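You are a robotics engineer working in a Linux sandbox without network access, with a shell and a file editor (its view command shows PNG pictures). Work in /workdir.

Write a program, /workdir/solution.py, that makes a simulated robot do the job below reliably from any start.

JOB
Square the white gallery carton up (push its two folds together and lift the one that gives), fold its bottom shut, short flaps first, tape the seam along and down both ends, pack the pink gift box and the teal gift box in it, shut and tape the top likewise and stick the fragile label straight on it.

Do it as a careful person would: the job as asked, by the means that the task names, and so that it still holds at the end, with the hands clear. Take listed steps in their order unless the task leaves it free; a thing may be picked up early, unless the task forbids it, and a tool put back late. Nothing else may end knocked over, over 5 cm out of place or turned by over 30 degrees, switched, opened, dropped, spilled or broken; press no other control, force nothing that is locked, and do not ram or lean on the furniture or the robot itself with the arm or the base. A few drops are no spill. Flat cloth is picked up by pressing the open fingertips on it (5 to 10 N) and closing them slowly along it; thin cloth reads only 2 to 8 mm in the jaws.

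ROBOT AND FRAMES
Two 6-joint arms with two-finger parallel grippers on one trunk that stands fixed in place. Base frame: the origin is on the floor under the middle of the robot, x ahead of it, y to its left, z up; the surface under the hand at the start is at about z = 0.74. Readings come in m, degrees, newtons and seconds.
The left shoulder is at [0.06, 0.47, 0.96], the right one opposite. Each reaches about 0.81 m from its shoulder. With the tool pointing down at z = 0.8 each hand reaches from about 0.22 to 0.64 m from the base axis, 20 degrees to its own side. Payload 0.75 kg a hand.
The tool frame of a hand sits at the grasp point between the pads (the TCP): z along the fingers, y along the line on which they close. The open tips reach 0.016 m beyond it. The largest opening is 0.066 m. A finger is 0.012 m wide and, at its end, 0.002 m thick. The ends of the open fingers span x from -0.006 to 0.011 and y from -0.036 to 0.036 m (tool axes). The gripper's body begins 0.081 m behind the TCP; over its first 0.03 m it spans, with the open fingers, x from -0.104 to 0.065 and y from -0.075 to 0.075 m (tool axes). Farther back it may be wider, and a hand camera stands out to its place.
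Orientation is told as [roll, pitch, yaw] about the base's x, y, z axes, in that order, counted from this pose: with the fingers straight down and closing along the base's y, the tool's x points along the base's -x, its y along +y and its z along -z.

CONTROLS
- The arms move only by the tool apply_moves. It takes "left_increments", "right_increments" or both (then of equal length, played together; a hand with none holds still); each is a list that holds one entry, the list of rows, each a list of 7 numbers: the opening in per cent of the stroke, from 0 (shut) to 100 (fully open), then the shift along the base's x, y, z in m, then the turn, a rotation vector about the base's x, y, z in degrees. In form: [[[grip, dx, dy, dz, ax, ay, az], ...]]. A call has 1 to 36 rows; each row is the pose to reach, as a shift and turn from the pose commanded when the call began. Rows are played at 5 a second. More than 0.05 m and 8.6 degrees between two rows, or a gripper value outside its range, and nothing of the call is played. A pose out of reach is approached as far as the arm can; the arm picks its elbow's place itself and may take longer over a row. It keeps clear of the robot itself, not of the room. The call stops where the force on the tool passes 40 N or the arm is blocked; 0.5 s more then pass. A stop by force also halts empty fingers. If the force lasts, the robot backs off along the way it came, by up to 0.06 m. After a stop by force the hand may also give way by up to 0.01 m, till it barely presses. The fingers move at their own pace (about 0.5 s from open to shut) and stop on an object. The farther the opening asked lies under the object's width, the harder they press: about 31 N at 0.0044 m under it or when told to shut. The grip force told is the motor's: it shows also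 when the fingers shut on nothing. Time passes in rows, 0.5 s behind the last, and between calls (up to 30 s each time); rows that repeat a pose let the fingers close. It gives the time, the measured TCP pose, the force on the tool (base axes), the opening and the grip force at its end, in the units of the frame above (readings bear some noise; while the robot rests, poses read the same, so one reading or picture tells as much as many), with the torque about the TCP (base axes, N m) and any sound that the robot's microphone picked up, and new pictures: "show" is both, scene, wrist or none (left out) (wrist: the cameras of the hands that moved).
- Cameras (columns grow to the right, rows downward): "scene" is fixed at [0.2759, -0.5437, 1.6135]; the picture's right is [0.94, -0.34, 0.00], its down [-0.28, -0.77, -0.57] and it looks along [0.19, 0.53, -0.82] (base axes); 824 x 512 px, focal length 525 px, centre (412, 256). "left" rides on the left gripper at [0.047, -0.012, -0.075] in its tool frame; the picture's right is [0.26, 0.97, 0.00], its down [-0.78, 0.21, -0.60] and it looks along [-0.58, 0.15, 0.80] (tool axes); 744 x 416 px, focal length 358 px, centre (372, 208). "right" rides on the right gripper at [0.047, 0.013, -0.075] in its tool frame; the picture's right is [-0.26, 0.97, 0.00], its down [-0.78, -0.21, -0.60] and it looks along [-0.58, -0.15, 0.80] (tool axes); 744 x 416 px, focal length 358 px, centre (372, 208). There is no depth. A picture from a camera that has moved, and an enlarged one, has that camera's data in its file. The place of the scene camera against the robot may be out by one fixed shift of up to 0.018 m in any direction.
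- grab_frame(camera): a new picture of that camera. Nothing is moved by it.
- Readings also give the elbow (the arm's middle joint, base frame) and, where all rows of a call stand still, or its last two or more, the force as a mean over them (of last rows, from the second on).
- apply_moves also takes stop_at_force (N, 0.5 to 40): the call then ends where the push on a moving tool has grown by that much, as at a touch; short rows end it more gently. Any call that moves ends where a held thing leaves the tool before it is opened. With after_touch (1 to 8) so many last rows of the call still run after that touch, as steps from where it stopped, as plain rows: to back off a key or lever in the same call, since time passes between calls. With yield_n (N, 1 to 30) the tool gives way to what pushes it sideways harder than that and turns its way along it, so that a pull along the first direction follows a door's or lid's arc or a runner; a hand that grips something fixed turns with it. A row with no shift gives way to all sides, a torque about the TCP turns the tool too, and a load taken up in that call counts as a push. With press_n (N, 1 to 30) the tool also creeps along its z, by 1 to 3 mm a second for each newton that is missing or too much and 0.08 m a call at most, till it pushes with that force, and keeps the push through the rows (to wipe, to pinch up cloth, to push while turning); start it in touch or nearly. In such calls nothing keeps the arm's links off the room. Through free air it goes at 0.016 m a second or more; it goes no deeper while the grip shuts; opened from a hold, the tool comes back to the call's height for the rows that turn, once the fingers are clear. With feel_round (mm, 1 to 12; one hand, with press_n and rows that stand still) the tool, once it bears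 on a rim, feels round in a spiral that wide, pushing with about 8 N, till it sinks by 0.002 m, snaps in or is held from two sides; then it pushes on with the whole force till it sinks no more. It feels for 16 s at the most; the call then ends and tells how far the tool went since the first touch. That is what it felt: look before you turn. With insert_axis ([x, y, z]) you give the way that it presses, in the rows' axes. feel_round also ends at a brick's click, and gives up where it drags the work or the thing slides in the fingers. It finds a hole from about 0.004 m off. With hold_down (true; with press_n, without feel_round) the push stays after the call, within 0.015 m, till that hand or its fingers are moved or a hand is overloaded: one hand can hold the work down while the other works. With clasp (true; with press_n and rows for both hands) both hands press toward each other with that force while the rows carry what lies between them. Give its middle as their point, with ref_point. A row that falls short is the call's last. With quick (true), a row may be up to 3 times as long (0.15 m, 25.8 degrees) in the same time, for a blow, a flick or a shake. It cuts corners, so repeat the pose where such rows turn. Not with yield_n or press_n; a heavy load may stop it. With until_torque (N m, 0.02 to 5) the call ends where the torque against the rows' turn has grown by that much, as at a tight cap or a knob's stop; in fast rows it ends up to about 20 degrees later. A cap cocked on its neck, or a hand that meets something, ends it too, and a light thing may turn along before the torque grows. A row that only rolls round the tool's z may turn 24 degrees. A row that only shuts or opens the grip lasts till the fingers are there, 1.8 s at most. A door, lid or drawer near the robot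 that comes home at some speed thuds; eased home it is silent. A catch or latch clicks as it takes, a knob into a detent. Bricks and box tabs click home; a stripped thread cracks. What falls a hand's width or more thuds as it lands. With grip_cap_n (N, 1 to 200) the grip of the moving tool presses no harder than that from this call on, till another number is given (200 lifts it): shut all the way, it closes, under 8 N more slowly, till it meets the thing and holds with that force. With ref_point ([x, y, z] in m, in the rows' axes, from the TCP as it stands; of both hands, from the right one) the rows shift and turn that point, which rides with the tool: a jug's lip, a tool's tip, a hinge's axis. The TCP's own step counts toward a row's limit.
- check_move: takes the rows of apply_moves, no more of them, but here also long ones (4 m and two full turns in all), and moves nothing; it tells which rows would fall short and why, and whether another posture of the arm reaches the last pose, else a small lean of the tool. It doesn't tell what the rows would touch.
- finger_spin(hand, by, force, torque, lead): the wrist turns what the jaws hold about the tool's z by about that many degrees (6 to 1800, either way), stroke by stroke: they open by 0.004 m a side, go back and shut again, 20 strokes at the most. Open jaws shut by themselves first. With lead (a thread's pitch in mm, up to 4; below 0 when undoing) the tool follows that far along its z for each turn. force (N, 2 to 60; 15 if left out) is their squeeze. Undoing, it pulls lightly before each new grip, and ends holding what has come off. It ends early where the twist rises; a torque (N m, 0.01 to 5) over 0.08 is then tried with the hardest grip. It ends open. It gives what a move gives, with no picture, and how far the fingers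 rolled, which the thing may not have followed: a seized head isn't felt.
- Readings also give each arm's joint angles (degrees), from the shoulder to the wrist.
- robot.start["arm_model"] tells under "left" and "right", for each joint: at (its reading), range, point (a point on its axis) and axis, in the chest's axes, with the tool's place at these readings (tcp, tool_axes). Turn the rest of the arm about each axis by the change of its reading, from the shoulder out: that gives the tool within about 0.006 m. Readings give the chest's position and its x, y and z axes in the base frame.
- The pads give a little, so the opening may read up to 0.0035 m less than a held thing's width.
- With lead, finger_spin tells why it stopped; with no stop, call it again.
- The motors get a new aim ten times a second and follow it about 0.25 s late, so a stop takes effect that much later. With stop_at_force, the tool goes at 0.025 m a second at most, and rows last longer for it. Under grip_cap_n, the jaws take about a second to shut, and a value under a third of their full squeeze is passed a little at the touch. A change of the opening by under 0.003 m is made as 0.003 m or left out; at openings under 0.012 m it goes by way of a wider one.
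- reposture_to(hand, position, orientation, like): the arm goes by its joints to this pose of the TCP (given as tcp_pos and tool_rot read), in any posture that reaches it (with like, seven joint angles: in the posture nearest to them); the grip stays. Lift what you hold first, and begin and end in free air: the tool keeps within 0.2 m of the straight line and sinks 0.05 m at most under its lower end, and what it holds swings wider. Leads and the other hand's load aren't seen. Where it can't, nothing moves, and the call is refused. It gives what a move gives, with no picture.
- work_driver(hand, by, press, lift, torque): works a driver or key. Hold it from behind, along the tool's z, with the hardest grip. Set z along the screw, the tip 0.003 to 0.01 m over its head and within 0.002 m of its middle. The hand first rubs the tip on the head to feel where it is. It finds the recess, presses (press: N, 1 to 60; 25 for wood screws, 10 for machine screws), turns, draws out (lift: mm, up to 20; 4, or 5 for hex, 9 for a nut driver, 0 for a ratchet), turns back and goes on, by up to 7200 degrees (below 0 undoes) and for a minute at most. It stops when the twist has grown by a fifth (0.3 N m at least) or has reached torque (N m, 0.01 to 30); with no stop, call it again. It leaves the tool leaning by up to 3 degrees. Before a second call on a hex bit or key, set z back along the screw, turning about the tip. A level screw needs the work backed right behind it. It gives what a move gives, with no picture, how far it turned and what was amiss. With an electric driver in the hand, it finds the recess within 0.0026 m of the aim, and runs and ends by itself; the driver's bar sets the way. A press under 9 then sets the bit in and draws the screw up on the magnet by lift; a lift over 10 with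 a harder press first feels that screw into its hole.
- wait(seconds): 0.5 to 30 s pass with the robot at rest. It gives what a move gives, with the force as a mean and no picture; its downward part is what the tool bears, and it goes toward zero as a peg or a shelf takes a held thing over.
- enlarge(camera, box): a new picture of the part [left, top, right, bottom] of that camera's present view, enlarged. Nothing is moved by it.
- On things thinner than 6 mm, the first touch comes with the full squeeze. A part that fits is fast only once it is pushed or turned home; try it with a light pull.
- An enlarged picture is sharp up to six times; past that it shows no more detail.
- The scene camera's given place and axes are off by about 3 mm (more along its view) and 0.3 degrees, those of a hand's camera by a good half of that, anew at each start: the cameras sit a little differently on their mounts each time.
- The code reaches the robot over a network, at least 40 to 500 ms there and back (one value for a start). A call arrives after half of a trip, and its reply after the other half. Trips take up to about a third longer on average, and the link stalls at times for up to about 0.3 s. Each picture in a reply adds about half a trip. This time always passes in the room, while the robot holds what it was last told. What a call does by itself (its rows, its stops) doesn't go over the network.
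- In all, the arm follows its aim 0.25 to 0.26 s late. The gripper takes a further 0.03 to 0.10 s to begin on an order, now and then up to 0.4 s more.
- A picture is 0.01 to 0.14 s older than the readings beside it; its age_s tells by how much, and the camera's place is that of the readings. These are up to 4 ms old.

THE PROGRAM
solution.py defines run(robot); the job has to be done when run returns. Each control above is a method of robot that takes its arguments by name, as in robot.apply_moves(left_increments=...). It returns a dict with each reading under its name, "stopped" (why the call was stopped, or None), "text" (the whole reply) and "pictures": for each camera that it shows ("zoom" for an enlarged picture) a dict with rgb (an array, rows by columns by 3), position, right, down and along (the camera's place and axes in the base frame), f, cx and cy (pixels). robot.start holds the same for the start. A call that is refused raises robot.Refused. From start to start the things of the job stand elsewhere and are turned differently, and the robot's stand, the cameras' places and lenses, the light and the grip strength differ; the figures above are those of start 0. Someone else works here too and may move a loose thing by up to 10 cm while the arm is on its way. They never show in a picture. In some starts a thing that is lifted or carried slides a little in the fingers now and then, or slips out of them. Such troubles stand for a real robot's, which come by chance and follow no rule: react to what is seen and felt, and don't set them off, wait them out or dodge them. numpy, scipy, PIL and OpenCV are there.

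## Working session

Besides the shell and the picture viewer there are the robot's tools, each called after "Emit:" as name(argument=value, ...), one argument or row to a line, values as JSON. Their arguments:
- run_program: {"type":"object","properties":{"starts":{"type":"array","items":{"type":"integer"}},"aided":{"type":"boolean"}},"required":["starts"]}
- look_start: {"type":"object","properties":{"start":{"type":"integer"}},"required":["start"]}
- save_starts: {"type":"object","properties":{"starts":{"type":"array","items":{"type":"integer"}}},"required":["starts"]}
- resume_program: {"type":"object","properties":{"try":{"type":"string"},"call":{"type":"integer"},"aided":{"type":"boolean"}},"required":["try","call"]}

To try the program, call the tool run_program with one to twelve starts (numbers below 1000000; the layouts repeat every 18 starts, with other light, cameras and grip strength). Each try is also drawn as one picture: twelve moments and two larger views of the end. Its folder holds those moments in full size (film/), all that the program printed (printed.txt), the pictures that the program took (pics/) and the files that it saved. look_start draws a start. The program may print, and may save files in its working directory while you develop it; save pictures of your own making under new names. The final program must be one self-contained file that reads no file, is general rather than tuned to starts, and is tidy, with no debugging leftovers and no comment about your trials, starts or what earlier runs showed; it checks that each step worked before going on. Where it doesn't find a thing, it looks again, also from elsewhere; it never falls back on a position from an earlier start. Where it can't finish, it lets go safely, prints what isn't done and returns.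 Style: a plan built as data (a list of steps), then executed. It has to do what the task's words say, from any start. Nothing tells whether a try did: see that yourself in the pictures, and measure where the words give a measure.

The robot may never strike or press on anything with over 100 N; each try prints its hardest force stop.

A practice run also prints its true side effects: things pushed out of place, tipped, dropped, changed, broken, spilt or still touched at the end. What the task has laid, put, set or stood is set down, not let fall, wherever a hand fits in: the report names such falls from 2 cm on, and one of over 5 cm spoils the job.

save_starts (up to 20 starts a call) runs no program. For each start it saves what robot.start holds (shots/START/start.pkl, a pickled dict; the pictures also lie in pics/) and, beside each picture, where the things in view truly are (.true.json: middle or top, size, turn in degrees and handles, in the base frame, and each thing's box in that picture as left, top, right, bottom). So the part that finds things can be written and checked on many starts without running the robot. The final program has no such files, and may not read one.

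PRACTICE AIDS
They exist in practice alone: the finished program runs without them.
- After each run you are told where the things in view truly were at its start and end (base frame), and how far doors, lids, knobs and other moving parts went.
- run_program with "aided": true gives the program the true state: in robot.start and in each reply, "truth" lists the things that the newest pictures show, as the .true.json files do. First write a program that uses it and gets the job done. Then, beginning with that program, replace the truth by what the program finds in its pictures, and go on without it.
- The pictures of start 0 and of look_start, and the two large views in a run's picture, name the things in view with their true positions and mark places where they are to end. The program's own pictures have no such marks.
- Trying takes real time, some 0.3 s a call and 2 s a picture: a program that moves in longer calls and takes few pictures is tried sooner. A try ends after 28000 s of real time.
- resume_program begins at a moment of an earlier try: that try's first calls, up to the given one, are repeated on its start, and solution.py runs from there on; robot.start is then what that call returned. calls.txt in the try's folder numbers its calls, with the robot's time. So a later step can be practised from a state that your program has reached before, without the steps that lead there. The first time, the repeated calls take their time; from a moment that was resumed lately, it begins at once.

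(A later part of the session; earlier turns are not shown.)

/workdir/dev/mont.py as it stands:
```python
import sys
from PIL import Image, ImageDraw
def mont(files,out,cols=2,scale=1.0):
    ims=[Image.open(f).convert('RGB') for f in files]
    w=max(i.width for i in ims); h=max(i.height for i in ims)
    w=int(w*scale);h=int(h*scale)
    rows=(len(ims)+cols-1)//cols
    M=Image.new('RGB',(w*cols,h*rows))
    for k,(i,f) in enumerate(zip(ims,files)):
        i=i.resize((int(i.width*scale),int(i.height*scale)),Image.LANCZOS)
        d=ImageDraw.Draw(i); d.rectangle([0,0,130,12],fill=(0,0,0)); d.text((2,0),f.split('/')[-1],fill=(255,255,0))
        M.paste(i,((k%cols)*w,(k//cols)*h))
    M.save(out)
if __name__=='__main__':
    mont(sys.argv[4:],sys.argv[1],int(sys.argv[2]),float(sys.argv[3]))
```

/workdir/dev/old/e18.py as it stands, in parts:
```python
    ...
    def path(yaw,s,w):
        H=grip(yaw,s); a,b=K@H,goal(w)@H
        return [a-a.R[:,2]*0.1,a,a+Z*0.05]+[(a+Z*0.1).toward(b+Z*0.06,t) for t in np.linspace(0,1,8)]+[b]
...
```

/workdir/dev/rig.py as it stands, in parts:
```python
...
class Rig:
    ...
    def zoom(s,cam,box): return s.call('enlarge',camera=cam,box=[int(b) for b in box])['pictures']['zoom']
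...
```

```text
truly, at the end (base frame, m): white gallery carton middle [0.467, -0.095, 0.792], turned -47.0 degrees; fragile label middle [0.438, -0.126, 0.845], turned -137.0 degrees; white gallery carton back top flap middle [0.39, -0.171, 0.843], turned to 90.3 degrees (shut 90.0, open 0.0); white gallery carton back wall middle [0.364, -0.195, 0.792], turned to 91.3 degrees (shut 90.0, open 0.0); white gallery carton right top flap middle [0.46, -0.194, 0.838], turned to 91.8 degrees (shut 90.0, open 0.0); white gallery carton right wall middle [0.485, -0.22, 0.792], turned to 88.7 degrees (shut 90.0, open 0.0); white gallery carton front top flap middle [0.441, -0.119, 0.843], turned to 90.5 degrees (shut 90.0, open 0.0); white gallery carton left top flap middle [0.371, -0.096, 0.837], turned to 93.6 degrees (shut 90.0, open 0.0); red tape gun middle [0.54, -0.596, 0.769], turned -4.0 degrees; white gallery carton left wall middle [0.346, -0.071, 0.792], turned to 88.7 degrees (shut 90.0, open 0.0)
truly, parts that move: white gallery carton back bottom flap turns from 90 (shut) to 0 (open) degrees: 0 at the start, -0.3 to 90.5 on the way, 90 at the end; white gallery carton front bottom flap turns from 90 (shut) to 0 (open) degrees: 0 at the start, -0.2 to 90.7 on the way, 90 at the end; white gallery carton left bottom flap turns from 90 (shut) to 0 (open) degrees: 0 at the start, -0.1 to 154.1 on the way, 89.7 at the end; white gallery carton back wall turns from 90 (shut) to 0 (open) degrees: 178 at the start, 45 to 178 on the way, 91.3 at the end; white gallery carton left wall turns from 90 (shut) to 0 (open) degrees: 2 at the start, 2 to 135 on the way, 88.7 at the end; white gallery carton back top flap turns from 90 (shut) to 0 (open) degrees: 0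 at the start, -1.1 to 90.5 on the way, 90.3 at the end; white gallery carton front top flap turns from 90 (shut) to 0 (open) degrees: 0 at the start, 0 to 90.6 on the way, 90.5 at the end; white gallery carton left top flap turns from 90 (shut) to 0 (open) degrees: 0 at the start, 0 to 158.1 on the way, 93.6 at the end
The carton is packed, taped and labelled.

start 164: the program ran to its end; ended at 1526 s after 727 calls; force stops 0; side effects: none; picture: runs/171_start164/film.png
truly, at the start (base frame, m): white gallery carton middle [0.52, -0.12, 0.742], turned -90.0 degrees; pink gift box middle [0.408, 0.117, 0.757], turned -95.0 degrees; white gallery carton inside top [0.475, -0.12, 0.813], turned -90.0 degrees; teal gift box middle [0.548, 0.159, 0.757], turned -75.0 degrees; fragile label middle [0.647, 0.14, 0.815], turned -91.0 degrees; white gallery carton left bottom flap middle [0.438, -0.09, 0.748], turned to 0.0 degrees (shut 90.0, open 0.0); white gallery carton front bottom flap middle [0.434, -0.12, 0.742], turned to 0.0 degrees (shut 90.0, open 0.0); white gallery carton back bottom flap middle [0.434, -0.26, 0.751], turned to 0.0 degrees (shut 90.0, open 0.0); white gallery carton left wall middle [0.52, -0.09, 0.748], turned to 2.0 degrees (shut 90.0, open 0.0); white gallery carton back wall middle [0.52, -0.26, 0.751], turned to 178.0 degrees (shut 90.0, open 0.0); white gallery carton left top flap middle [0.602, -0.09, 0.748], turned to 0.0 degrees (shut 90.0, open 0.0); white gallery carton front top flap middle [0.606, -0.12, 0.742], turned to 0.0 degrees (shut 90.0, open 0.0); white gallery carton back top flap middle [0.606, -0.26, 0.751], turned to 0.0 degrees (shut 90.0, open 0.0)
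truly, at the end (base frame, m): white gallery carton middle [0.467, -0.105, 0.792], turned -47.0 degrees; fragile label middle [0.437, -0.137, 0.845], turned -138.0 degrees; white gallery carton back top flap middle [0.389, -0.18, 0.843], turned to 90.3 degrees (shut 90.0, open 0.0); white gallery carton back wall middle [0.363, -0.205, 0.792], turned to 91.5 degrees (shut 90.0, open 0.0); white gallery carton right top flap middle [0.459, -0.204, 0.838], turned to 91.9 degrees (shut 90.0, open 0.0); white gallery carton right wall middle [0.484, -0.23, 0.792], turned to 88.5 degrees (shut 90.0, open 0.0); red tape gun middle [0.549, -0.538, 0.769], turned 3.0 degrees; white gallery carton back bottom flap middle [0.389, -0.18, 0.742], turned to 90.0 degrees (shut 90.0, open 0.0); white gallery carton front top flap middle [0.44, -0.129, 0.843], turned to 90.5 degrees (shut 90.0, open 0.0); white gallery carton left top flap middle [0.371, -0.106, 0.837], turned to 94.1 degrees (shut 90.0, open 0.0); white gallery carton left wall middle [0.346, -0.08, 0.792], turned to 88.5 degrees (shut 90.0, open 0.0)
truly, parts that move: white gallery carton left bottom flap turns from 90 (shut) to 0 (open) degrees: 0 at the start, 0 to 157.8 on the way, 89.7 at the end; white gallery carton front bottom flap turns from 90 (shut) to 0 (open) degrees: 0 at the start, -1.4 to 90.6 on the way, 90 at the end; white gallery carton back bottom flap turns from 90 (shut) to 0 (open) degrees: 0 at the start, -0.3 to 90.5 on the way, 90 at the end; white gallery carton left wall turns from 90 (shut) to 0 (open) degrees: 2 at the start, 2 to 135 on the way, 88.5 at the end; white gallery carton back wall turns from 90 (shut) to 0 (open) degrees: 178 at the start, 45 to 178 on the way, 91.5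 at the end; white gallery carton left top flap turns from 90 (shut) to 0 (open) degrees: 0 at the start, 0 to 156.1 on the way, 94.1 at the end; white gallery carton front top flap turns from 90 (shut) to 0 (open) degrees: 0 at the start, -0.9 to 90.6 on the way, 90.5 at the end; white gallery carton back top flap turns from 90 (shut) to 0 (open) degrees: 0 at the start, -1.8 to 90.5 on the way, 90.3 at the end
The carton is packed, taped and labelled.

start 165: the program ran to its end; ended at 1857 s after 931 calls; force stops 0; side effects: teal gift box was let fall 2 cm into its place; picture: runs/171_start165/film.png
truly, at the start (base frame, m): white gallery carton middle [0.42, -0.02, 0.742], turned -90.0 degrees; pink gift box middle [0.307, 0.255, 0.757], turned -101.0 degrees; white gallery carton inside top [0.375, -0.02, 0.813], turned -90.0 degrees; teal gift box middle [0.438, 0.261, 0.757], turned -112.0 degrees; fragile label middle [0.54, 0.263, 0.815], turned -86.0 degrees; label feeder middle [0.566, 0.265, 0.777], turned -86.0 degrees; white gallery carton left bottom flap middle [0.338, 0.01, 0.748], turned to 0.0 degrees (shut 90.0, open 0.0); white gallery carton front bottom flap middle [0.334, -0.02, 0.742], turned to 0.0 degrees (shut 90.0, open 0.0); white gallery carton left wall middle [0.42, 0.01, 0.748], turned to 2.0 degrees (shut 90.0, open 0.0); white gallery carton back bottom flap middle [0.334, -0.16, 0.751], turned to 0.0 degrees (shut 90.0, open 0.0); white gallery carton back wall middle [0.42, -0.16, 0.751], turned to 178.0 degrees (shut 90.0, open 0.0); white gallery carton left top flap middle [0.502, 0.01, 0.748], turned to 0.0 degrees (shut 90.0, open 0.0); white gallery carton front top flap middle [0.506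, -0.02, 0.742], turned to 0.0 degrees (shut 90.0, open 0.0); white gallery carton back top flap middle [0.506, -0.16, 0.751], turned to 0.0 degrees (shut 90.0, open 0.0)
truly, at the end (base frame, m): white gallery carton middle [0.469, -0.102, 0.792], turned -49.0 degrees; fragile label middle [0.438, -0.13, 0.845], turned -139.0 degrees; red tape gun middle [0.46, -0.436, 0.769], turned 1.0 degrees; white gallery carton back top flap middle [0.388, -0.173, 0.843], turned to 90.5 degrees (shut 90.0, open 0.0); white gallery carton back wall middle [0.361, -0.197, 0.792], turned to 90.8 degrees (shut 90.0, open 0.0); white gallery carton right top flap middle [0.458, -0.199, 0.837], turned to 92.8 degrees (shut 90.0, open 0.0); white gallery carton right wall middle [0.482, -0.226, 0.792], turned to 89.2 degrees (shut 90.0, open 0.0); white gallery carton back bottom flap middle [0.388, -0.173, 0.742], turned to 90.0 degrees (shut 90.0, open 0.0); white gallery carton front top flap middle [0.442, -0.125, 0.843], turned to 90.6 degrees (shut 90.0, open 0.0); white gallery carton left top flap middle [0.372, -0.099, 0.837], turned to 94.2 degrees (shut 90.0, open 0.0); white gallery carton left wall middle [0.349, -0.072, 0.792], turned to 89.2 degrees (shut 90.0, open 0.0); label feeder middle [0.566, 0.265, 0.777], turned -86.0 degrees
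truly, parts that move: white gallery carton left bottom flap turns from 90 (shut) to 0 (open) degrees: 0 at the start, 0 to 155.4 on the way, 89.7 at the end; white gallery carton front bottom flap turns from 90 (shut) to 0 (open) degrees: 0 at the start, -1.5 to 90.5 on the way, 90 at the end; white gallery carton left wall turns from 90 (shut) to 0 (open) degrees: 2 at the start, 2 to 135 on the way, 89.2 at the end; white gallery carton back bottom flap turns from 90 (shut) to 0 (open) degrees: 0 at the start, -0.6 to 90.6 on the way, 90 at the end; white gallery carton back wall turns from 90 (shut) to 0 (open) degrees: 178 at the start, 45 to 178 on the way, 90.8 at the end; white gallery carton left top flap turns from 90 (shut) to 0 (open) degrees: 0 at the start, 0 to 159.8 on the way, 94.2 at the end; white gallery carton front top flap turns from 90 (shut) to 0 (open) degrees: 0 at the start, -1.1 to 90.7 on the way, 90.6 at the end; white gallery carton back top flap turns from 90 (shut) to 0 (open) degrees: 0 at the start, -0.8 to 90.6 on the way, 90.5 at the end
The carton is packed, taped and labelled.

start 166: the program ran to its end; ended at 1405 s after 710 calls; force stops 0; side effects: none; picture: runs/171_start166/film.png
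truly, at the start (base frame, m): white gallery carton middle [0.419, -0.072, 0.742], turned -90.0 degrees; pink gift box middle [0.304, 0.213, 0.757], turned -76.0 degrees; white gallery carton inside top [0.375, -0.072, 0.813], turned -90.0 degrees; teal gift box middle [0.417, 0.17, 0.757], turned -101.0 degrees; fragile label middle [0.531, 0.221, 0.815], turned -100.0 degrees; white gallery carton left bottom flap middle [0.337, -0.042, 0.748], turned to 0.0 degrees (shut 90.0, open 0.0); white gallery carton front bottom flap middle [0.333, -0.072, 0.742], turned to 0.0 degrees (shut 90.0, open 0.0); white gallery carton left wall middle [0.419, -0.042, 0.748], turned to 2.0 degrees (shut 90.0, open 0.0); white gallery carton back bottom flap middle [0.333, -0.212, 0.751], turned to 0.0 degrees (shut 90.0, open 0.0); label feeder middle [0.556, 0.216, 0.777], turned -100.0 degrees; white gallery carton back wall middle [0.419, -0.212, 0.751], turned to 178.0 degrees (shut 90.0, open 0.0); white gallery carton left top flap middle [0.502, -0.042, 0.748], turned to 0.0 degrees (shut 90.0, open 0.0); white gallery carton front top flap middle [0.506, -0.072, 0.742], turned to 0.0 degrees (shut 90.0, open 0.0); white gallery carton back top flap middle [0.505, -0.212, 0.751], turned to 0.0 degrees (shut 90.0, open 0.0)
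truly, at the end (base frame, m): white gallery carton middle [0.469, -0.101, 0.792], turned -49.0 degrees; fragile label middle [0.439, -0.131, 0.845], turned -139.0 degrees; red tape gun middle [0.456, -0.478, 0.769], turned -8.0 degrees; white gallery carton back top flap middle [0.391, -0.176, 0.843], turned to 90.2 degrees (shut 90.0, open 0.0); white gallery carton back wall middle [0.364, -0.2, 0.792], turned to 92.2 degrees (shut 90.0, open 0.0); white gallery carton right top flap middle [0.459, -0.201, 0.839], turned to 90.2 degrees (shut 90.0, open 0.0); white gallery carton right wall middle [0.484, -0.227, 0.792], turned to 87.8 degrees (shut 90.0, open 0.0); white gallery carton front top flap middle [0.442, -0.125, 0.843], turned to 90.3 degrees (shut 90.0, open 0.0); white gallery carton left top flap middle [0.374, -0.1, 0.839], turned to 91.0 degrees (shut 90.0, open 0.0); white gallery carton left wall middle [0.349, -0.074, 0.792], turned to 87.8 degrees (shut 90.0, open 0.0); label feeder middle [0.556, 0.216, 0.777], turned -100.0 degrees
truly, parts that move: white gallery carton left bottom flap turns from 90 (shut) to 0 (open) degrees: 0 at the start, 0 to 158.3 on the way, 89.7 at the end; white gallery carton front bottom flap turns from 90 (shut) to 0 (open) degrees: 0 at the start, -1.5 to 90.6 on the way, 90 at the end; white gallery carton left wall turns from 90 (shut) to 0 (open) degrees: 2 at the start, 2 to 135 on the way, 87.8 at the end; white gallery carton back bottom flap turns from 90 (shut) to 0 (open) degrees: 0 at the start, -0.7 to 90.7 on the way, 90 at the end; white gallery carton back wall turns from 90 (shut) to 0 (open) degrees: 178 at the start, 45 to 178 on the way, 92.2 at the end; white gallery carton left top flap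 turns from 90 (shut) to 0 (open) degrees: 0 at the start, 0 to 158.3 on the way, 91 at the end; white gallery carton front top flap turns from 90 (shut) to 0 (open) degrees: 0 at the start, -1.9 to 90.4 on the way, 90.3 at the end; white gallery carton back top flap turns from 90 (shut) to 0 (open) degrees: 0 at the start, -1 to 90.4 on the way, 90.2 at the end
The carton is packed, taped and labelled.

start 167: the program ran to its end; ended at 512 s after 259 calls; force stops 0; side effects: none; picture: runs/171_start167/film.png
truly, at the start (base frame, m): white gallery carton middle [0.42, -0.12, 0.742], turned -90.0 degrees; pink gift box middle [0.33, 0.139, 0.757], turned -87.0 degrees; white gallery carton inside top [0.375, -0.12, 0.813], turned -90.0 degrees; teal gift box middle [0.414, 0.127, 0.757], turned -99.0 degrees; fragile label middle [0.522, 0.158, 0.815], turned -79.0 degrees; label feeder middle [0.548, 0.163, 0.777], turned -79.0 degrees; white gallery carton left bottom flap middle [0.338, -0.09, 0.748], turned to 0.0 degrees (shut 90.0, open 0.0); white gallery carton front bottom flap middle [0.334, -0.12, 0.742], turned to 0.0 degrees (shut 90.0, open 0.0); white gallery carton back bottom flap middle [0.334, -0.26, 0.751], turned to 0.0 degrees (shut 90.0, open 0.0); white gallery carton left wall middle [0.42, -0.09, 0.748], turned to 2.0 degrees (shut 90.0, open 0.0); white gallery carton back wall middle [0.42, -0.26, 0.751], turned to 178.0 degrees (shut 90.0, open 0.0); white gallery carton left top flap middle [0.502, -0.09, 0.748], turned to 0.0 degrees (shut 90.0, open 0.0); white gallery carton front top flap middle [0.506, -0.12, 0.742], turned to 0.0 degrees (shut 90.0, open 0.0); white gallery carton back top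 flap middle [0.506, -0.26, 0.751], turned to 0.0 degrees (shut 90.0, open 0.0)
truly, at the end (base frame, m): white gallery carton middle [0.42, -0.12, 0.742], turned -90.0 degrees; pink gift box middle [0.33, 0.139, 0.757], turned -87.0 degrees; white gallery carton inside top [0.375, -0.12, 0.813], turned -90.0 degrees; teal gift box middle [0.414, 0.127, 0.757], turned -99.0 degrees; fragile label middle [0.522, 0.158, 0.815], turned -79.0 degrees; white gallery carton right bottom flap middle [0.338, -0.29, 0.744], turned to -0.0 degrees (shut 90.0, open 0.0); white gallery carton back bottom flap middle [0.334, -0.26, 0.751], turned to 0.0 degrees (shut 90.0, open 0.0); red tape gun middle [0.462, -0.505, 0.769], turned -2.0 degrees; white gallery carton right wall middle [0.42, -0.29, 0.744], turned to 2.0 degrees (shut 90.0, open 0.0); white gallery carton back wall middle [0.42, -0.26, 0.751], turned to 178.0 degrees (shut 90.0, open 0.0); white gallery carton right top flap middle [0.502, -0.29, 0.744], turned to -0.0 degrees (shut 90.0, open 0.0); white gallery carton back top flap middle [0.506, -0.26, 0.751], turned to 0.0 degrees (shut 90.0, open 0.0); white gallery carton front bottom flap middle [0.334, -0.12, 0.742], turned to 0.0 degrees (shut 90.0, open 0.0); white gallery carton left bottom flap middle [0.338, -0.09, 0.748], turned to 0.0 degrees (shut 90.0, open 0.0); label feeder middle [0.548, 0.163, 0.777], turned -79.0 degrees; white gallery carton left wall middle [0.42, -0.09, 0.748], turned to 2.0 degrees (shut 90.0, open 0.0)
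truly, parts that move: white gallery carton left bottom flap turns from 90 (shut) to 0 (open) degrees: 0 at the start, 0 to 0 on the way, 0 at the end; white gallery carton front bottom flap turns from 90 (shut) to 0 (open) degrees: 0 at the start, 0 to 0 on the way, 0 at the end; white gallery carton back bottom flap turns from 90 (shut) to 0 (open) degrees: 0 at the start, 0 to 0 on the way, 0 at the end; white gallery carton left wall turns from 90 (shut) to 0 (open) degrees: 2 at the start, 2 to 2 on the way, 2 at the end; white gallery carton back wall turns from 90 (shut) to 0 (open) degrees: 178 at the start, 178 to 178 on the way, 178 at the end; white gallery carton left top flap turns from 90 (shut) to 0 (open) degrees: 0 at the start, 0 to 0 on the way, 0 at the end; white gallery carton front top flap turns from 90 (shut) to 0 (open) degrees: 0 at the start, 0 to 0 on the way, 0 at the end; white gallery carton back top flap turns from 90 (shut) to 0 (open) degrees: 0 at the start, 0 to 0 on the way, 0 at the end
find the other things: the teal gift box was not found
find the other things: the teal gift box was not found
find the other things: the teal gift box was not found
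find the other things: the teal gift box was not found
Not done: find the other things; square the carton up; stand the carton with its bottom up; fold the short flaps of the bottom; fold the long flaps of the bottom; tape the bottom; turn the carton over; pack the pink gift box; pack the teal gift box; stand the carton with its top up; fold the short flaps of the top; fold the long flaps of the top; tape the top; put the gun back; lay the label on; press the label down

start 168: the program ran to its end; ended at 1493 s after 724 calls; force stops 0; side effects: none; picture: runs/171_start168/film.png
truly, at the start (base frame, m): white gallery carton middle [0.47, -0.02, 0.742], turned -90.0 degrees; pink gift box middle [0.379, 0.22, 0.757], turned -93.0 degrees; white gallery carton inside top [0.425, -0.02, 0.813], turned -90.0 degrees; teal gift box middle [0.473, 0.229, 0.757], turned -105.0 degrees; fragile label middle [0.585, 0.26, 0.815], turned -93.0 degrees; white gallery carton left bottom flap middle [0.388, 0.01, 0.748], turned to 0.0 degrees (shut 90.0, open 0.0); white gallery carton front bottom flap middle [0.384, -0.02, 0.742], turned to 0.0 degrees (shut 90.0, open 0.0); white gallery carton back bottom flap middle [0.384, -0.16, 0.751], turned to 0.0 degrees (shut 90.0, open 0.0); label feeder middle [0.611, 0.259, 0.777], turned -93.0 degrees; white gallery carton right bottom flap middle [0.388, -0.19, 0.744], turned to -0.0 degrees (shut 90.0, open 0.0); white gallery carton left wall middle [0.47, 0.01, 0.748], turned to 2.0 degrees (shut 90.0, open 0.0); white gallery carton back wall middle [0.47, -0.16, 0.751], turned to 178.0 degrees (shut 90.0, open 0.0); white gallery carton right wall middle [0.47, -0.19, 0.744], turned to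 2.0 degrees (shut 90.0, open 0.0); white gallery carton left top flap middle [0.552, 0.01, 0.748], turned to 0.0 degrees (shut 90.0, open 0.0); white gallery carton front top flap middle [0.556, -0.02, 0.742], turned to 0.0 degrees (shut 90.0, open 0.0); white gallery carton back top flap middle [0.556, -0.16, 0.751], turned to 0.0 degrees (shut 90.0, open 0.0)
truly, at the end (base frame, m): white gallery carton middle [0.463, -0.105, 0.792], turned -47.0 degrees; fragile label middle [0.439, -0.138, 0.845], turned -137.0 degrees; red tape gun middle [0.499, -0.454, 0.769], turned 11.0 degrees; label feeder middle [0.611, 0.259, 0.777], turned -93.0 degrees; white gallery carton back wall middle [0.362, -0.207, 0.792], turned to 92.0 degrees (shut 90.0, open 0.0); white gallery carton back top flap middle [0.388, -0.183, 0.843], turned to 90.2 degrees (shut 90.0, open 0.0); white gallery carton right top flap middle [0.458, -0.205, 0.839], turned to 90.2 degrees (shut 90.0, open 0.0)
truly, parts that move: white gallery carton left bottom flap turns from 90 (shut) to 0 (open) degrees: 0 at the start, 0 to 157.6 on the way, 89.7 at the end; white gallery carton front bottom flap turns from 90 (shut) to 0 (open) degrees: 0 at the start, 0 to 90.6 on the way, 90 at the end; white gallery carton back bottom flap turns from 90 (shut) to 0 (open) degrees: 0 at the start, -0.4 to 90.4 on the way, 90 at the end; white gallery carton right bottom flap turns from 90 (shut) to 0 (open) degrees: -0 at the start, -0 to 156.2 on the way, 89.7 at the end; white gallery carton left wall turns from 90 (shut) to 0 (open) degrees: 2 at the start, 2 to 135 on the way, 88 at the end; white gallery carton back wall turns from 90 (shut) to 0 (open) degrees: 178 at the start, 45 to 178 on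 the way, 92 at the end; white gallery carton right wall turns from 90 (shut) to 0 (open) degrees: 2 at the start, 2 to 135 on the way, 88 at the end; white gallery carton left top flap turns from 90 (shut) to 0 (open) degrees: 0 at the start, 0 to 155.8 on the way, 90.7 at the end
pack the teal gift box: stopped in row 4 (right hand): the held thing left the tool; the commanded pose is now the measured one
The carton is packed, taped and labelled.

start 169: the program ran to its end; ended at 1547 s after 686 calls; force stops 0; side effects: none; picture: runs/171_start169/film.png
truly, at the start (base frame, m): white gallery carton middle [0.42, -0.02, 0.742], turned -90.0 degrees; pink gift box middle [0.302, 0.265, 0.757], turned -81.0 degrees; white gallery carton inside top [0.375, -0.02, 0.813], turned -90.0 degrees; teal gift box middle [0.408, 0.231, 0.757], turned -88.0 degrees; fragile label middle [0.542, 0.253, 0.815], turned -86.0 degrees; white gallery carton left bottom flap middle [0.338, 0.01, 0.748], turned to 0.0 degrees (shut 90.0, open 0.0); white gallery carton front bottom flap middle [0.334, -0.02, 0.742], turned to 0.0 degrees (shut 90.0, open 0.0); white gallery carton back bottom flap middle [0.334, -0.16, 0.751], turned to 0.0 degrees (shut 90.0, open 0.0); label feeder middle [0.568, 0.254, 0.777], turned -86.0 degrees; white gallery carton left wall middle [0.42, 0.01, 0.748], turned to 2.0 degrees (shut 90.0, open 0.0); white gallery carton back wall middle [0.42, -0.16, 0.751], turned to 178.0 degrees (shut 90.0, open 0.0); white gallery carton left top flap middle [0.502, 0.01, 0.748], turned to 0.0 degrees (shut 90.0, open 0.0); white gallery carton front top flap middle [0.506, -0.02, 0.742], turned to 0.0 degrees (shut 90.0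, open 0.0); white gallery carton back top flap middle [0.506, -0.16, 0.751], turned to 0.0 degrees (shut 90.0, open 0.0)
truly, at the end (base frame, m): white gallery carton middle [0.471, -0.107, 0.792], turned -49.0 degrees; fragile label middle [0.442, -0.139, 0.845], turned -140.0 degrees; red tape gun middle [0.454, -0.437, 0.769], turned 21.0 degrees; white gallery carton back top flap middle [0.392, -0.18, 0.843], turned to 90.5 degrees (shut 90.0, open 0.0); white gallery carton back wall middle [0.365, -0.203, 0.792], turned to 91.3 degrees (shut 90.0, open 0.0); white gallery carton right top flap middle [0.461, -0.206, 0.837], turned to 93.9 degrees (shut 90.0, open 0.0); white gallery carton right wall middle [0.485, -0.232, 0.792], turned to 88.7 degrees (shut 90.0, open 0.0); white gallery carton front top flap middle [0.445, -0.13, 0.843], turned to 90.7 degrees (shut 90.0, open 0.0); white gallery carton left top flap middle [0.375, -0.105, 0.834], turned to 97.5 degrees (shut 90.0, open 0.0); white gallery carton left wall middle [0.351, -0.078, 0.792], turned to 88.7 degrees (shut 90.0, open 0.0); label feeder middle [0.568, 0.254, 0.777], turned -86.0 degrees
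truly, parts that move: white gallery carton left bottom flap turns from 90 (shut) to 0 (open) degrees: 0 at the start, 0 to 154.8 on the way, 89.7 at the end; white gallery carton front bottom flap turns from 90 (shut) to 0 (open) degrees: 0 at the start, -0.1 to 90.6 on the way, 90 at the end; white gallery carton back bottom flap turns from 90 (shut) to 0 (open) degrees: 0 at the start, -0.6 to 90.6 on the way, 90 at the end; white gallery carton left wall turns from 90 (shut) to 0 (open) degrees: 2 at the start, 2 to 135 on the way, 88.7 at the end; white gallery carton back wall turns from 90 (shut) to 0 (open) degrees: 178 at the start, 45 to 178 on the way, 91.3 at the end; white gallery carton left top flap turns from 90 (shut) to 0 (open) degrees: 0 at the start, 0 to 158.9 on the way, 97.5 at the end; white gallery carton front top flap turns from 90 (shut) to 0 (open) degrees: 0 at the start, -1.6 to 90.8 on the way, 90.7 at the end; white gallery carton back top flap turns from 90 (shut) to 0 (open) degrees: 0 at the start, 0 to 90.7 on the way, 90.5 at the end
The carton is packed, taped and labelled.

start 170: the program ran to its end; ended at 2616 s after 1277 calls; force stops 0; side effects: none; picture: runs/171_start170/film.png
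truly, at the start (base frame, m): white gallery carton middle [0.42, -0.02, 0.742], turned -90.0 degrees; pink gift box middle [0.304, 0.223, 0.757], turned -79.0 degrees; white gallery carton inside top [0.375, -0.02, 0.813], turned -90.0 degrees; teal gift box middle [0.434, 0.27, 0.757], turned -120.0 degrees; fragile label middle [0.548, 0.262, 0.815], turned -82.0 degrees; white gallery carton left bottom flap middle [0.338, 0.01, 0.748], turned to 0.0 degrees (shut 90.0, open 0.0); white gallery carton front bottom flap middle [0.334, -0.02, 0.742], turned to 0.0 degrees (shut 90.0, open 0.0); white gallery carton left wall middle [0.42, 0.01, 0.748], turned to 2.0 degrees (shut 90.0, open 0.0); white gallery carton back bottom flap middle [0.334, -0.16, 0.751], turned to 0.0 degrees (shut 90.0, open 0.0); white gallery carton back wall middle [0.42, -0.16, 0.751], turned to 178.0 degrees (shut 90.0, open 0.0); white gallery carton left top flap middle [0.502, 0.01, 0.748], turned to 0.0 degrees (shut 90.0, open 0.0); white gallery carton front top flap middle [0.506, -0.02, 0.742], turned to 0.0 degrees (shut 90.0, open 0.0); label feeder middle [0.574, 0.266, 0.777], turned -82.0 degrees; white gallery carton back top flap middle [0.506, -0.16, 0.751], turned to 0.0 degrees (shut 90.0, open 0.0)
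truly, at the end (base frame, m): white gallery carton middle [0.469, -0.103, 0.792], turned -47.0 degrees; fragile label middle [0.444, -0.136, 0.845], turned -137.0 degrees; red tape gun middle [0.445, -0.415, 0.769], turned -12.0 degrees; white gallery carton back top flap middle [0.395, -0.181, 0.843], turned to 90.3 degrees (shut 90.0, open 0.0); white gallery carton back wall middle [0.368, -0.205, 0.792], turned to 92.5 degrees (shut 90.0, open 0.0); white gallery carton right top flap middle [0.463, -0.204, 0.838], turned to 91.5 degrees (shut 90.0, open 0.0); white gallery carton right wall middle [0.488, -0.229, 0.792], turned to 87.5 degrees (shut 90.0, open 0.0); white gallery carton front top flap middle [0.443, -0.128, 0.843], turned to 90.5 degrees (shut 90.0, open 0.0); white gallery carton left top flap middle [0.375, -0.105, 0.835], turned to 96.5 degrees (shut 90.0, open 0.0); white gallery carton left wall middle [0.349, -0.08, 0.792], turned to 87.5 degrees (shut 90.0, open 0.0)
truly, parts that move: white gallery carton left bottom flap turns from 90 (shut) to 0 (open) degrees: 0 at the start, 0 to 158 on the way, 89.7 at the end; white gallery carton front bottom flap turns from 90 (shut) to 0 (open) degrees: 0 at the start, 0 to 90.6 on the way, 90 at the end; white gallery carton left wall turns from 90 (shut) to 0 (open) degrees: 2 at the start, 2 to 135 on the way, 87.5 at the end; white gallery carton back bottom flap turns from 90 (shut) to 0 (open) degrees: 0 at the start, -0.5 to 90.5 on the way, 90 at the end; white gallery carton back wall turns from 90 (shut) to 0 (open) degrees: 178 at the start, 45 to 178 on the way, 92.5 at the end; white gallery carton left top flap turns from 90 (shut) to 0 (open) degrees: 0 at the start, 0 to 159.5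 on the way, 96.5 at the end; white gallery carton front top flap turns from 90 (shut) to 0 (open) degrees: 0 at the start, -1.6 to 90.6 on the way, 90.5 at the end; white gallery carton back top flap turns from 90 (shut) to 0 (open) degrees: 0 at the start, -0.8 to 90.4 on the way, 90.3 at the end
tape the bottom: the right hand cannot reach [0.218 0.084 1.009] (joints [92. nan nan nan nan nan])
tape the bottom: the right hand cannot reach [0.221 0.083 1.009] (joints [92. nan nan nan nan nan])
The carton is packed, taped and labelled.

start 171: the program ran to its end; ended at 1801 s after 932 calls; force stops 0; side effects: none; picture: runs/171_start171/film.png
truly, at the start (base frame, m): white gallery carton middle [0.47, -0.12, 0.742], turned -90.0 degrees; pink gift box middle [0.38, 0.121, 0.757], turned -83.0 degrees; white gallery carton inside top [0.425, -0.12, 0.813], turned -90.0 degrees; teal gift box middle [0.477, 0.134, 0.757], turned -87.0 degrees; fragile label middle [0.584, 0.148, 0.815], turned -88.0 degrees; white gallery carton back bottom flap middle [0.384, -0.26, 0.751], turned to 0.0 degrees (shut 90.0, open 0.0); white gallery carton front bottom flap middle [0.384, -0.12, 0.742], turned to 0.0 degrees (shut 90.0, open 0.0); white gallery carton left bottom flap middle [0.388, -0.09, 0.748], turned to 0.0 degrees (shut 90.0, open 0.0); white gallery carton back wall middle [0.47, -0.26, 0.751], turned to 178.0 degrees (shut 90.0, open 0.0); white gallery carton right bottom flap middle [0.388, -0.29, 0.744], turned to -0.0 degrees (shut 90.0, open 0.0); white gallery carton left wall middle [0.47, -0.09, 0.748], turned to 2.0 degrees (shut 90.0, open 0.0); white gallery carton right wall middle [0.47, -0.29, 0.744], turned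 to 2.0 degrees (shut 90.0, open 0.0); label feeder middle [0.61, 0.15, 0.777], turned -88.0 degrees; white gallery carton back top flap middle [0.556, -0.26, 0.751], turned to 0.0 degrees (shut 90.0, open 0.0); white gallery carton left top flap middle [0.552, -0.09, 0.748], turned to 0.0 degrees (shut 90.0, open 0.0); white gallery carton front top flap middle [0.556, -0.12, 0.742], turned to 0.0 degrees (shut 90.0, open 0.0)
truly, at the end (base frame, m): white gallery carton middle [0.462, -0.101, 0.792], turned -45.0 degrees; fragile label middle [0.434, -0.133, 0.845], turned -135.0 degrees; red tape gun middle [0.509, -0.553, 0.769], turned 10.0 degrees; white gallery carton back top flap middle [0.388, -0.179, 0.843], turned to 90.5 degrees (shut 90.0, open 0.0); label feeder middle [0.61, 0.15, 0.777], turned -88.0 degrees; white gallery carton back wall middle [0.363, -0.205, 0.792], turned to 91.3 degrees (shut 90.0, open 0.0)
truly, parts that move: white gallery carton back bottom flap turns from 90 (shut) to 0 (open) degrees: 0 at the start, -1.4 to 90.8 on the way, 90 at the end; white gallery carton front bottom flap turns from 90 (shut) to 0 (open) degrees: 0 at the start, -1.4 to 90.7 on the way, 90 at the end; white gallery carton left bottom flap turns from 90 (shut) to 0 (open) degrees: 0 at the start, -0.3 to 158.1 on the way, 89.7 at the end; white gallery carton back wall turns from 90 (shut) to 0 (open) degrees: 178 at the start, 45 to 178 on the way, 91.3 at the end; white gallery carton right bottom flap turns from 90 (shut) to 0 (open) degrees: -0 at the start, -0 to 158.2 on the way, 89.7 at the end; white gallery carton left wall turns from 90 (shut) to 0 (open) degrees: 2 at the start, 2 to 135 on the way, 88.7 at the end; white gallery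 carton right wall turns from 90 (shut) to 0 (open) degrees: 2 at the start, 2 to 135 on the way, 88.7 at the end; white gallery carton back top flap turns from 90 (shut) to 0 (open) degrees: 0 at the start, -0.5 to 90.8 on the way, 90.5 at the end
tape the bottom: stopped in row 2 (right hand): the held thing left the tool; the commanded pose is now the measured one
pack the pink gift box: stopped in row 5 (right hand): the held thing left the tool; the commanded pose is now the measured one
The carton is packed, taped and labelled.
```

```bash
cd /workdir; cmp solution.py final_171.py && echo same; ls runs/171_start167/pics | tail -42 | grep png | tr '\n' ' '; echo; ls runs/171_start160/film; python3 - <<'E'
import sys,glob,shutil,os; sys.path.insert(0,'dev')
from mont import mont
os.makedirs('/tmp/z',exist_ok=True); F=[]
for s in range(160,172):
    z=sorted(glob.glob(f'runs/171_start{s}/pics/*zoom.png'),key=lambda f:int(f.split('/')[-1].split('_')[0]))[-1]
    shutil.copy(z,f'/tmp/z/{s}.png'); F.append(f'/tmp/z/{s}.png')
mont(F,'pics/m.png',4,0.5)
P=sorted(glob.glob('runs/171_start167/pics/*.png'),key=lambda f:int(f.split('/')[-1].split('_')[0]))[-12:]
mont(P,'pics/m2.png',4,0.5)
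E
```

```text
same
216_left.png 220_right.png 225_left.png 229_left.png 233_left.png 238_left.png 242_right.png 246_right.png 250_right.png 254_zoom.png 257_right.png 261_left.png 265_left.png 270_left.png 274_right.png 278_left.png 283_left.png 287_left.png 291_right.png 295_right.png 300_right.png 
00_0s.png
01_47s.png
02_89s.png
03_146s.png
04_238s.png
05_375s.png
06_523s.png
07_725s.png
08_901s.png
09_1111s.png
10_1300s.png
11_1541s.png
```

View /workdir/pics/m.png

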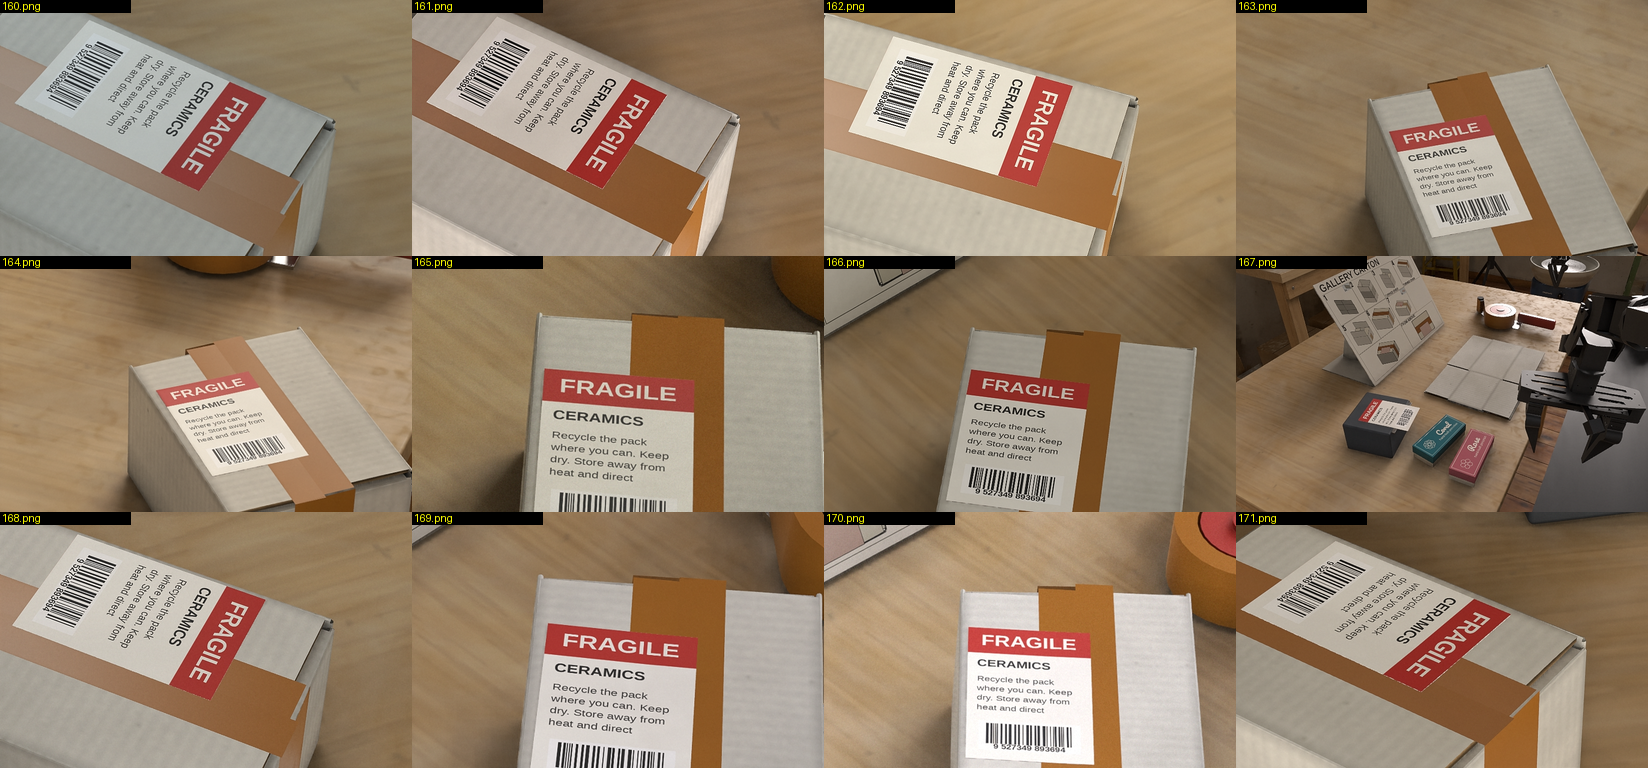

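View /workdir/pics/m2.png

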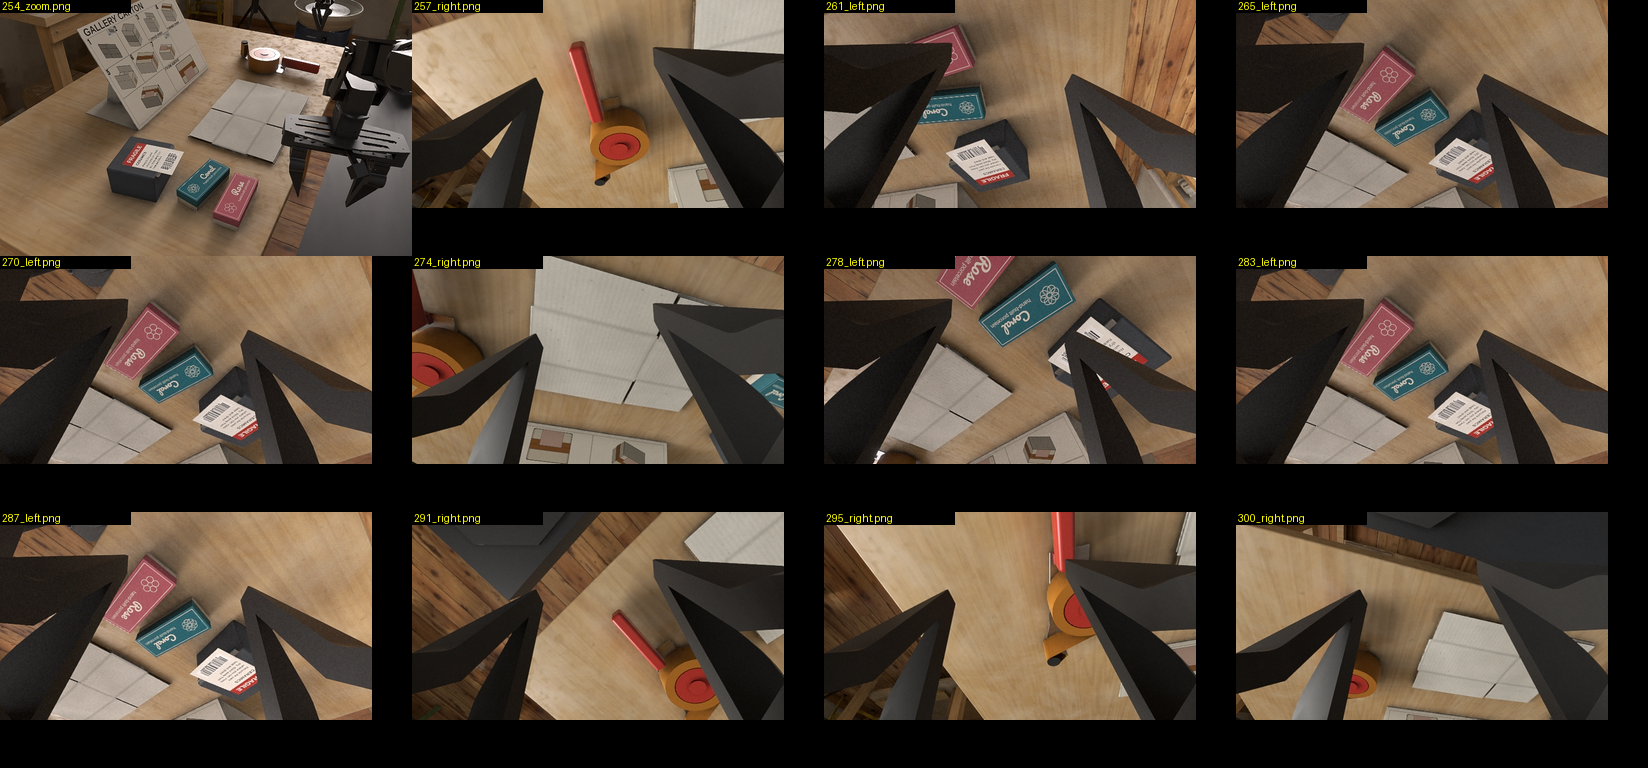

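```bash
cd /workdir; ls; cmp solution.py final_171.py && echo same; wc -l solution.py; python3 -m py_compile solution.py && echo compiles; grep -n -i -E "open\(|pickle|np\.load|imread|imwrite|truth|\.save\(|debug|TODO" solution.py | head -20
```

```text
__pycache__
dev
final_161.py
final_163.py
final_171.py
pics
runs
shots
solution.py
src
src_098
src_106
src_112
src_117
src_126
src_137
src_144
src_160
src_163
src_171
start0
same
2804 solution.py
compiles
```

```bash
cd /workdir; grep -n "teal" solution.py | head -40; ls dev | head -80; ls -d */ | head -40
```

```text
283:    'teal': lambda light, warm, green: ramp(green - warm, 0.13, 0.24) * ramp(light, -1.7, -1.3),
825:GIFTS = 'pink gift box', 'teal gift box'
cal1.py
cal2.py
cal3.py
dev3.py
devrig.py
dry.py
drytape.py
ed.py
evalc.py
evalf.py
evalg.py
evals.py
final
grid.py
kin.py
last
layouts.pkl
lib.py
log
mc.py
mk
mklay.py
mont.py
old
ov.py
ovl.py
plan.py
q1.py
q2.py
q3.py
resume.txt
rig.py
see
sounds
sum
t.py
t2.py
t3.py
t4.py
t5.py
t6.py
t7.py
tr.py
x1.py
x2.py
x3.py
x4.py
x5.py
x6.py
x7.py
x8.py
x9.py
__pycache__/
dev/
pics/
runs/
shots/
src/
src_098/
src_106/
src_112/
src_117/
src_126/
src_137/
src_144/
src_160/
src_163/
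src_171/
start0/
```

```bash
cd /workdir; ls runs | tail -15; d=$(ls -d runs/*167* | tail -1); echo $d; ls $d $d/pics 2>/dev/null | head -60; sed -n 255,330p solution.py
```

```text
170_start1046
170_start1050
170_start1059
171_start160
171_start161
171_start162
171_start163
171_start164
171_start165
171_start166
171_start167
171_start168
171_start169
171_start170
171_start171
runs/171_start167
runs/171_start167:
calls.txt
film
film.png
pics
printed.txt
solution.py

runs/171_start167/pics:
000_left.json
000_left.png
000_right.json
000_right.png
000_scene.json
000_scene.png
003_scene.json
003_scene.png
004_zoom.json
004_zoom.png
008_left.json
008_left.png
014_left.json
014_left.png
021_left.json
021_left.png
027_left.json
027_left.png
031_left.json
031_left.png
035_left.json
035_left.png
041_right.json
041_right.png
049_right.json
049_right.png
055_right.json
055_right.png
062_right.json
062_right.png
068_right.json
068_right.png
074_right.json
074_right.png
080_zoom.json
080_zoom.png
084_zoom.json
084_zoom.png
088_right.json
088_right.png
090_zoom.json
090_zoom.png
091_zoom.json
091_zoom.png
095_right.json
095_right.png
100_left.json
100_left.png
104_left.json
104_left.png
109_left.json
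        return q


def flipped(q):
    """The other posture of the wrist for the same tool pose."""
    return wrap(q * vec(1, 1, 1, 1, -1, 1) + vec(0, 0, 0, 180, 0, 180))


def leeway(q):
    """Degrees left to the nearest joint limit."""
    return np.minimum(q - JOINT_LOW, JOINT_HIGH - q).min(-1)


# ----------------------------------------------------------------- cameras

CAMERA_PLACE = {'left': vec(0.047, -0.012, -0.075), 'right': vec(0.047, 0.013, -0.075)}


def ramp(x, zero, one):
    return np.clip((x - zero) / (one - zero), 0, 1)


# How well a tint (light, warm, green) agrees with each colour, from 0 to 1.
COLOURS = {
    'white': lambda light, warm, green: (ramp(abs(warm), 0.28, 0.1) * ramp(abs(green), 0.14, 0.08)
                                         * ramp(light, -1.3, -0.9)),
    'grey': lambda light, warm, green: ramp(warm, 0.25, 0.1) * ramp(abs(green), 0.14, 0.08),
    'pink': lambda light, warm, green: ramp(green, -0.05, -0.11) * ramp(warm, 0.85, 0.65) * ramp(light, -1.7, -1.3),
    'teal': lambda light, warm, green: ramp(green - warm, 0.13, 0.24) * ramp(light, -1.7, -1.3),
    'red': lambda light, warm, green: ramp(green, -0.1, -0.25) * ramp(warm, 0.1, 0.35),
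    'glowing': lambda light, warm, green: np.maximum(ramp(warm, 0.6, 0.9), ramp(green, -0.06, -0.16)),
}


class View:
    """A picture, with the camera's place as told and as it truly is."""

    def __init__(self, picture, arm=None, q=None):
        self.rgb = np.asarray(picture['rgb'])[..., :3]
        self.f, self.centre = picture['f'], vec(picture['cx'], picture['cy']) - 0.5
        axes = np.column_stack([picture['right'], picture['down'], picture['along']])
        self.told = Frame(picture['position'], Rotation.from_matrix(axes).as_matrix())
        self.arm, self.q, self.frame = arm, q, self.told
        self.blockers = self.arms = None    # all boxes that stand in the way, and those of the robot
        self.cast = np.zeros(3)

    def camera(self, errors):
        """The camera's true frame, given the errors of its arm or, for the scene camera, its own."""
        if self.arm is None:
            return Frame(self.told.p + errors[:3] / 1000, spin(errors[3:]) @ self.told.R)
        mount = self.arm.nominal(self.q).inverse() @ self.told
        return self.arm.pose(self.q, errors) @ Frame(mount.p + errors[9:12] / 1000, spin(errors[12:]) @ mount.R)

    def project(self, points, frame=None):
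        d = (frame or self.frame).local(points)
        return self.centre + self.f * d[..., :2] / np.maximum(d[..., 2:], 1e-3)

    def rays(self, pixels):
        u = (np.asarray(pixels, float) - self.centre) / self.f
        return np.concatenate([u, np.ones_like(u[..., :1])], -1) @ self.frame.R.T

    def within(self, pixels):
        return ((pixels > 1) & (pixels < np.array(self.rgb.shape[1::-1]) - 2)).all(-1)

    def shows(self, points):
        return self.within(self.project(points)) & ~self.blockers.hide(self.frame.p, points)

    @cached_property
    def unhidden(self):
        rows, columns = np.mgrid[4:self.rgb.shape[0] + 4:8, 4:self.rgb.shape[1] + 4:8]
        rays = self.rays(np.stack([columns, rows], -1).reshape(-1, 2))
        return ~self.arms.hide(self.frame.p, self.frame.p + rays, 9).reshape(rows.shape)

    def open_at(self, pixels):
        """Whether these pixels lie in the picture and clear of the robot."""
        cells = np.clip(pixels // 8, 0, np.array(self.unhidden.shape[::-1]) - 1).astype(int)
```

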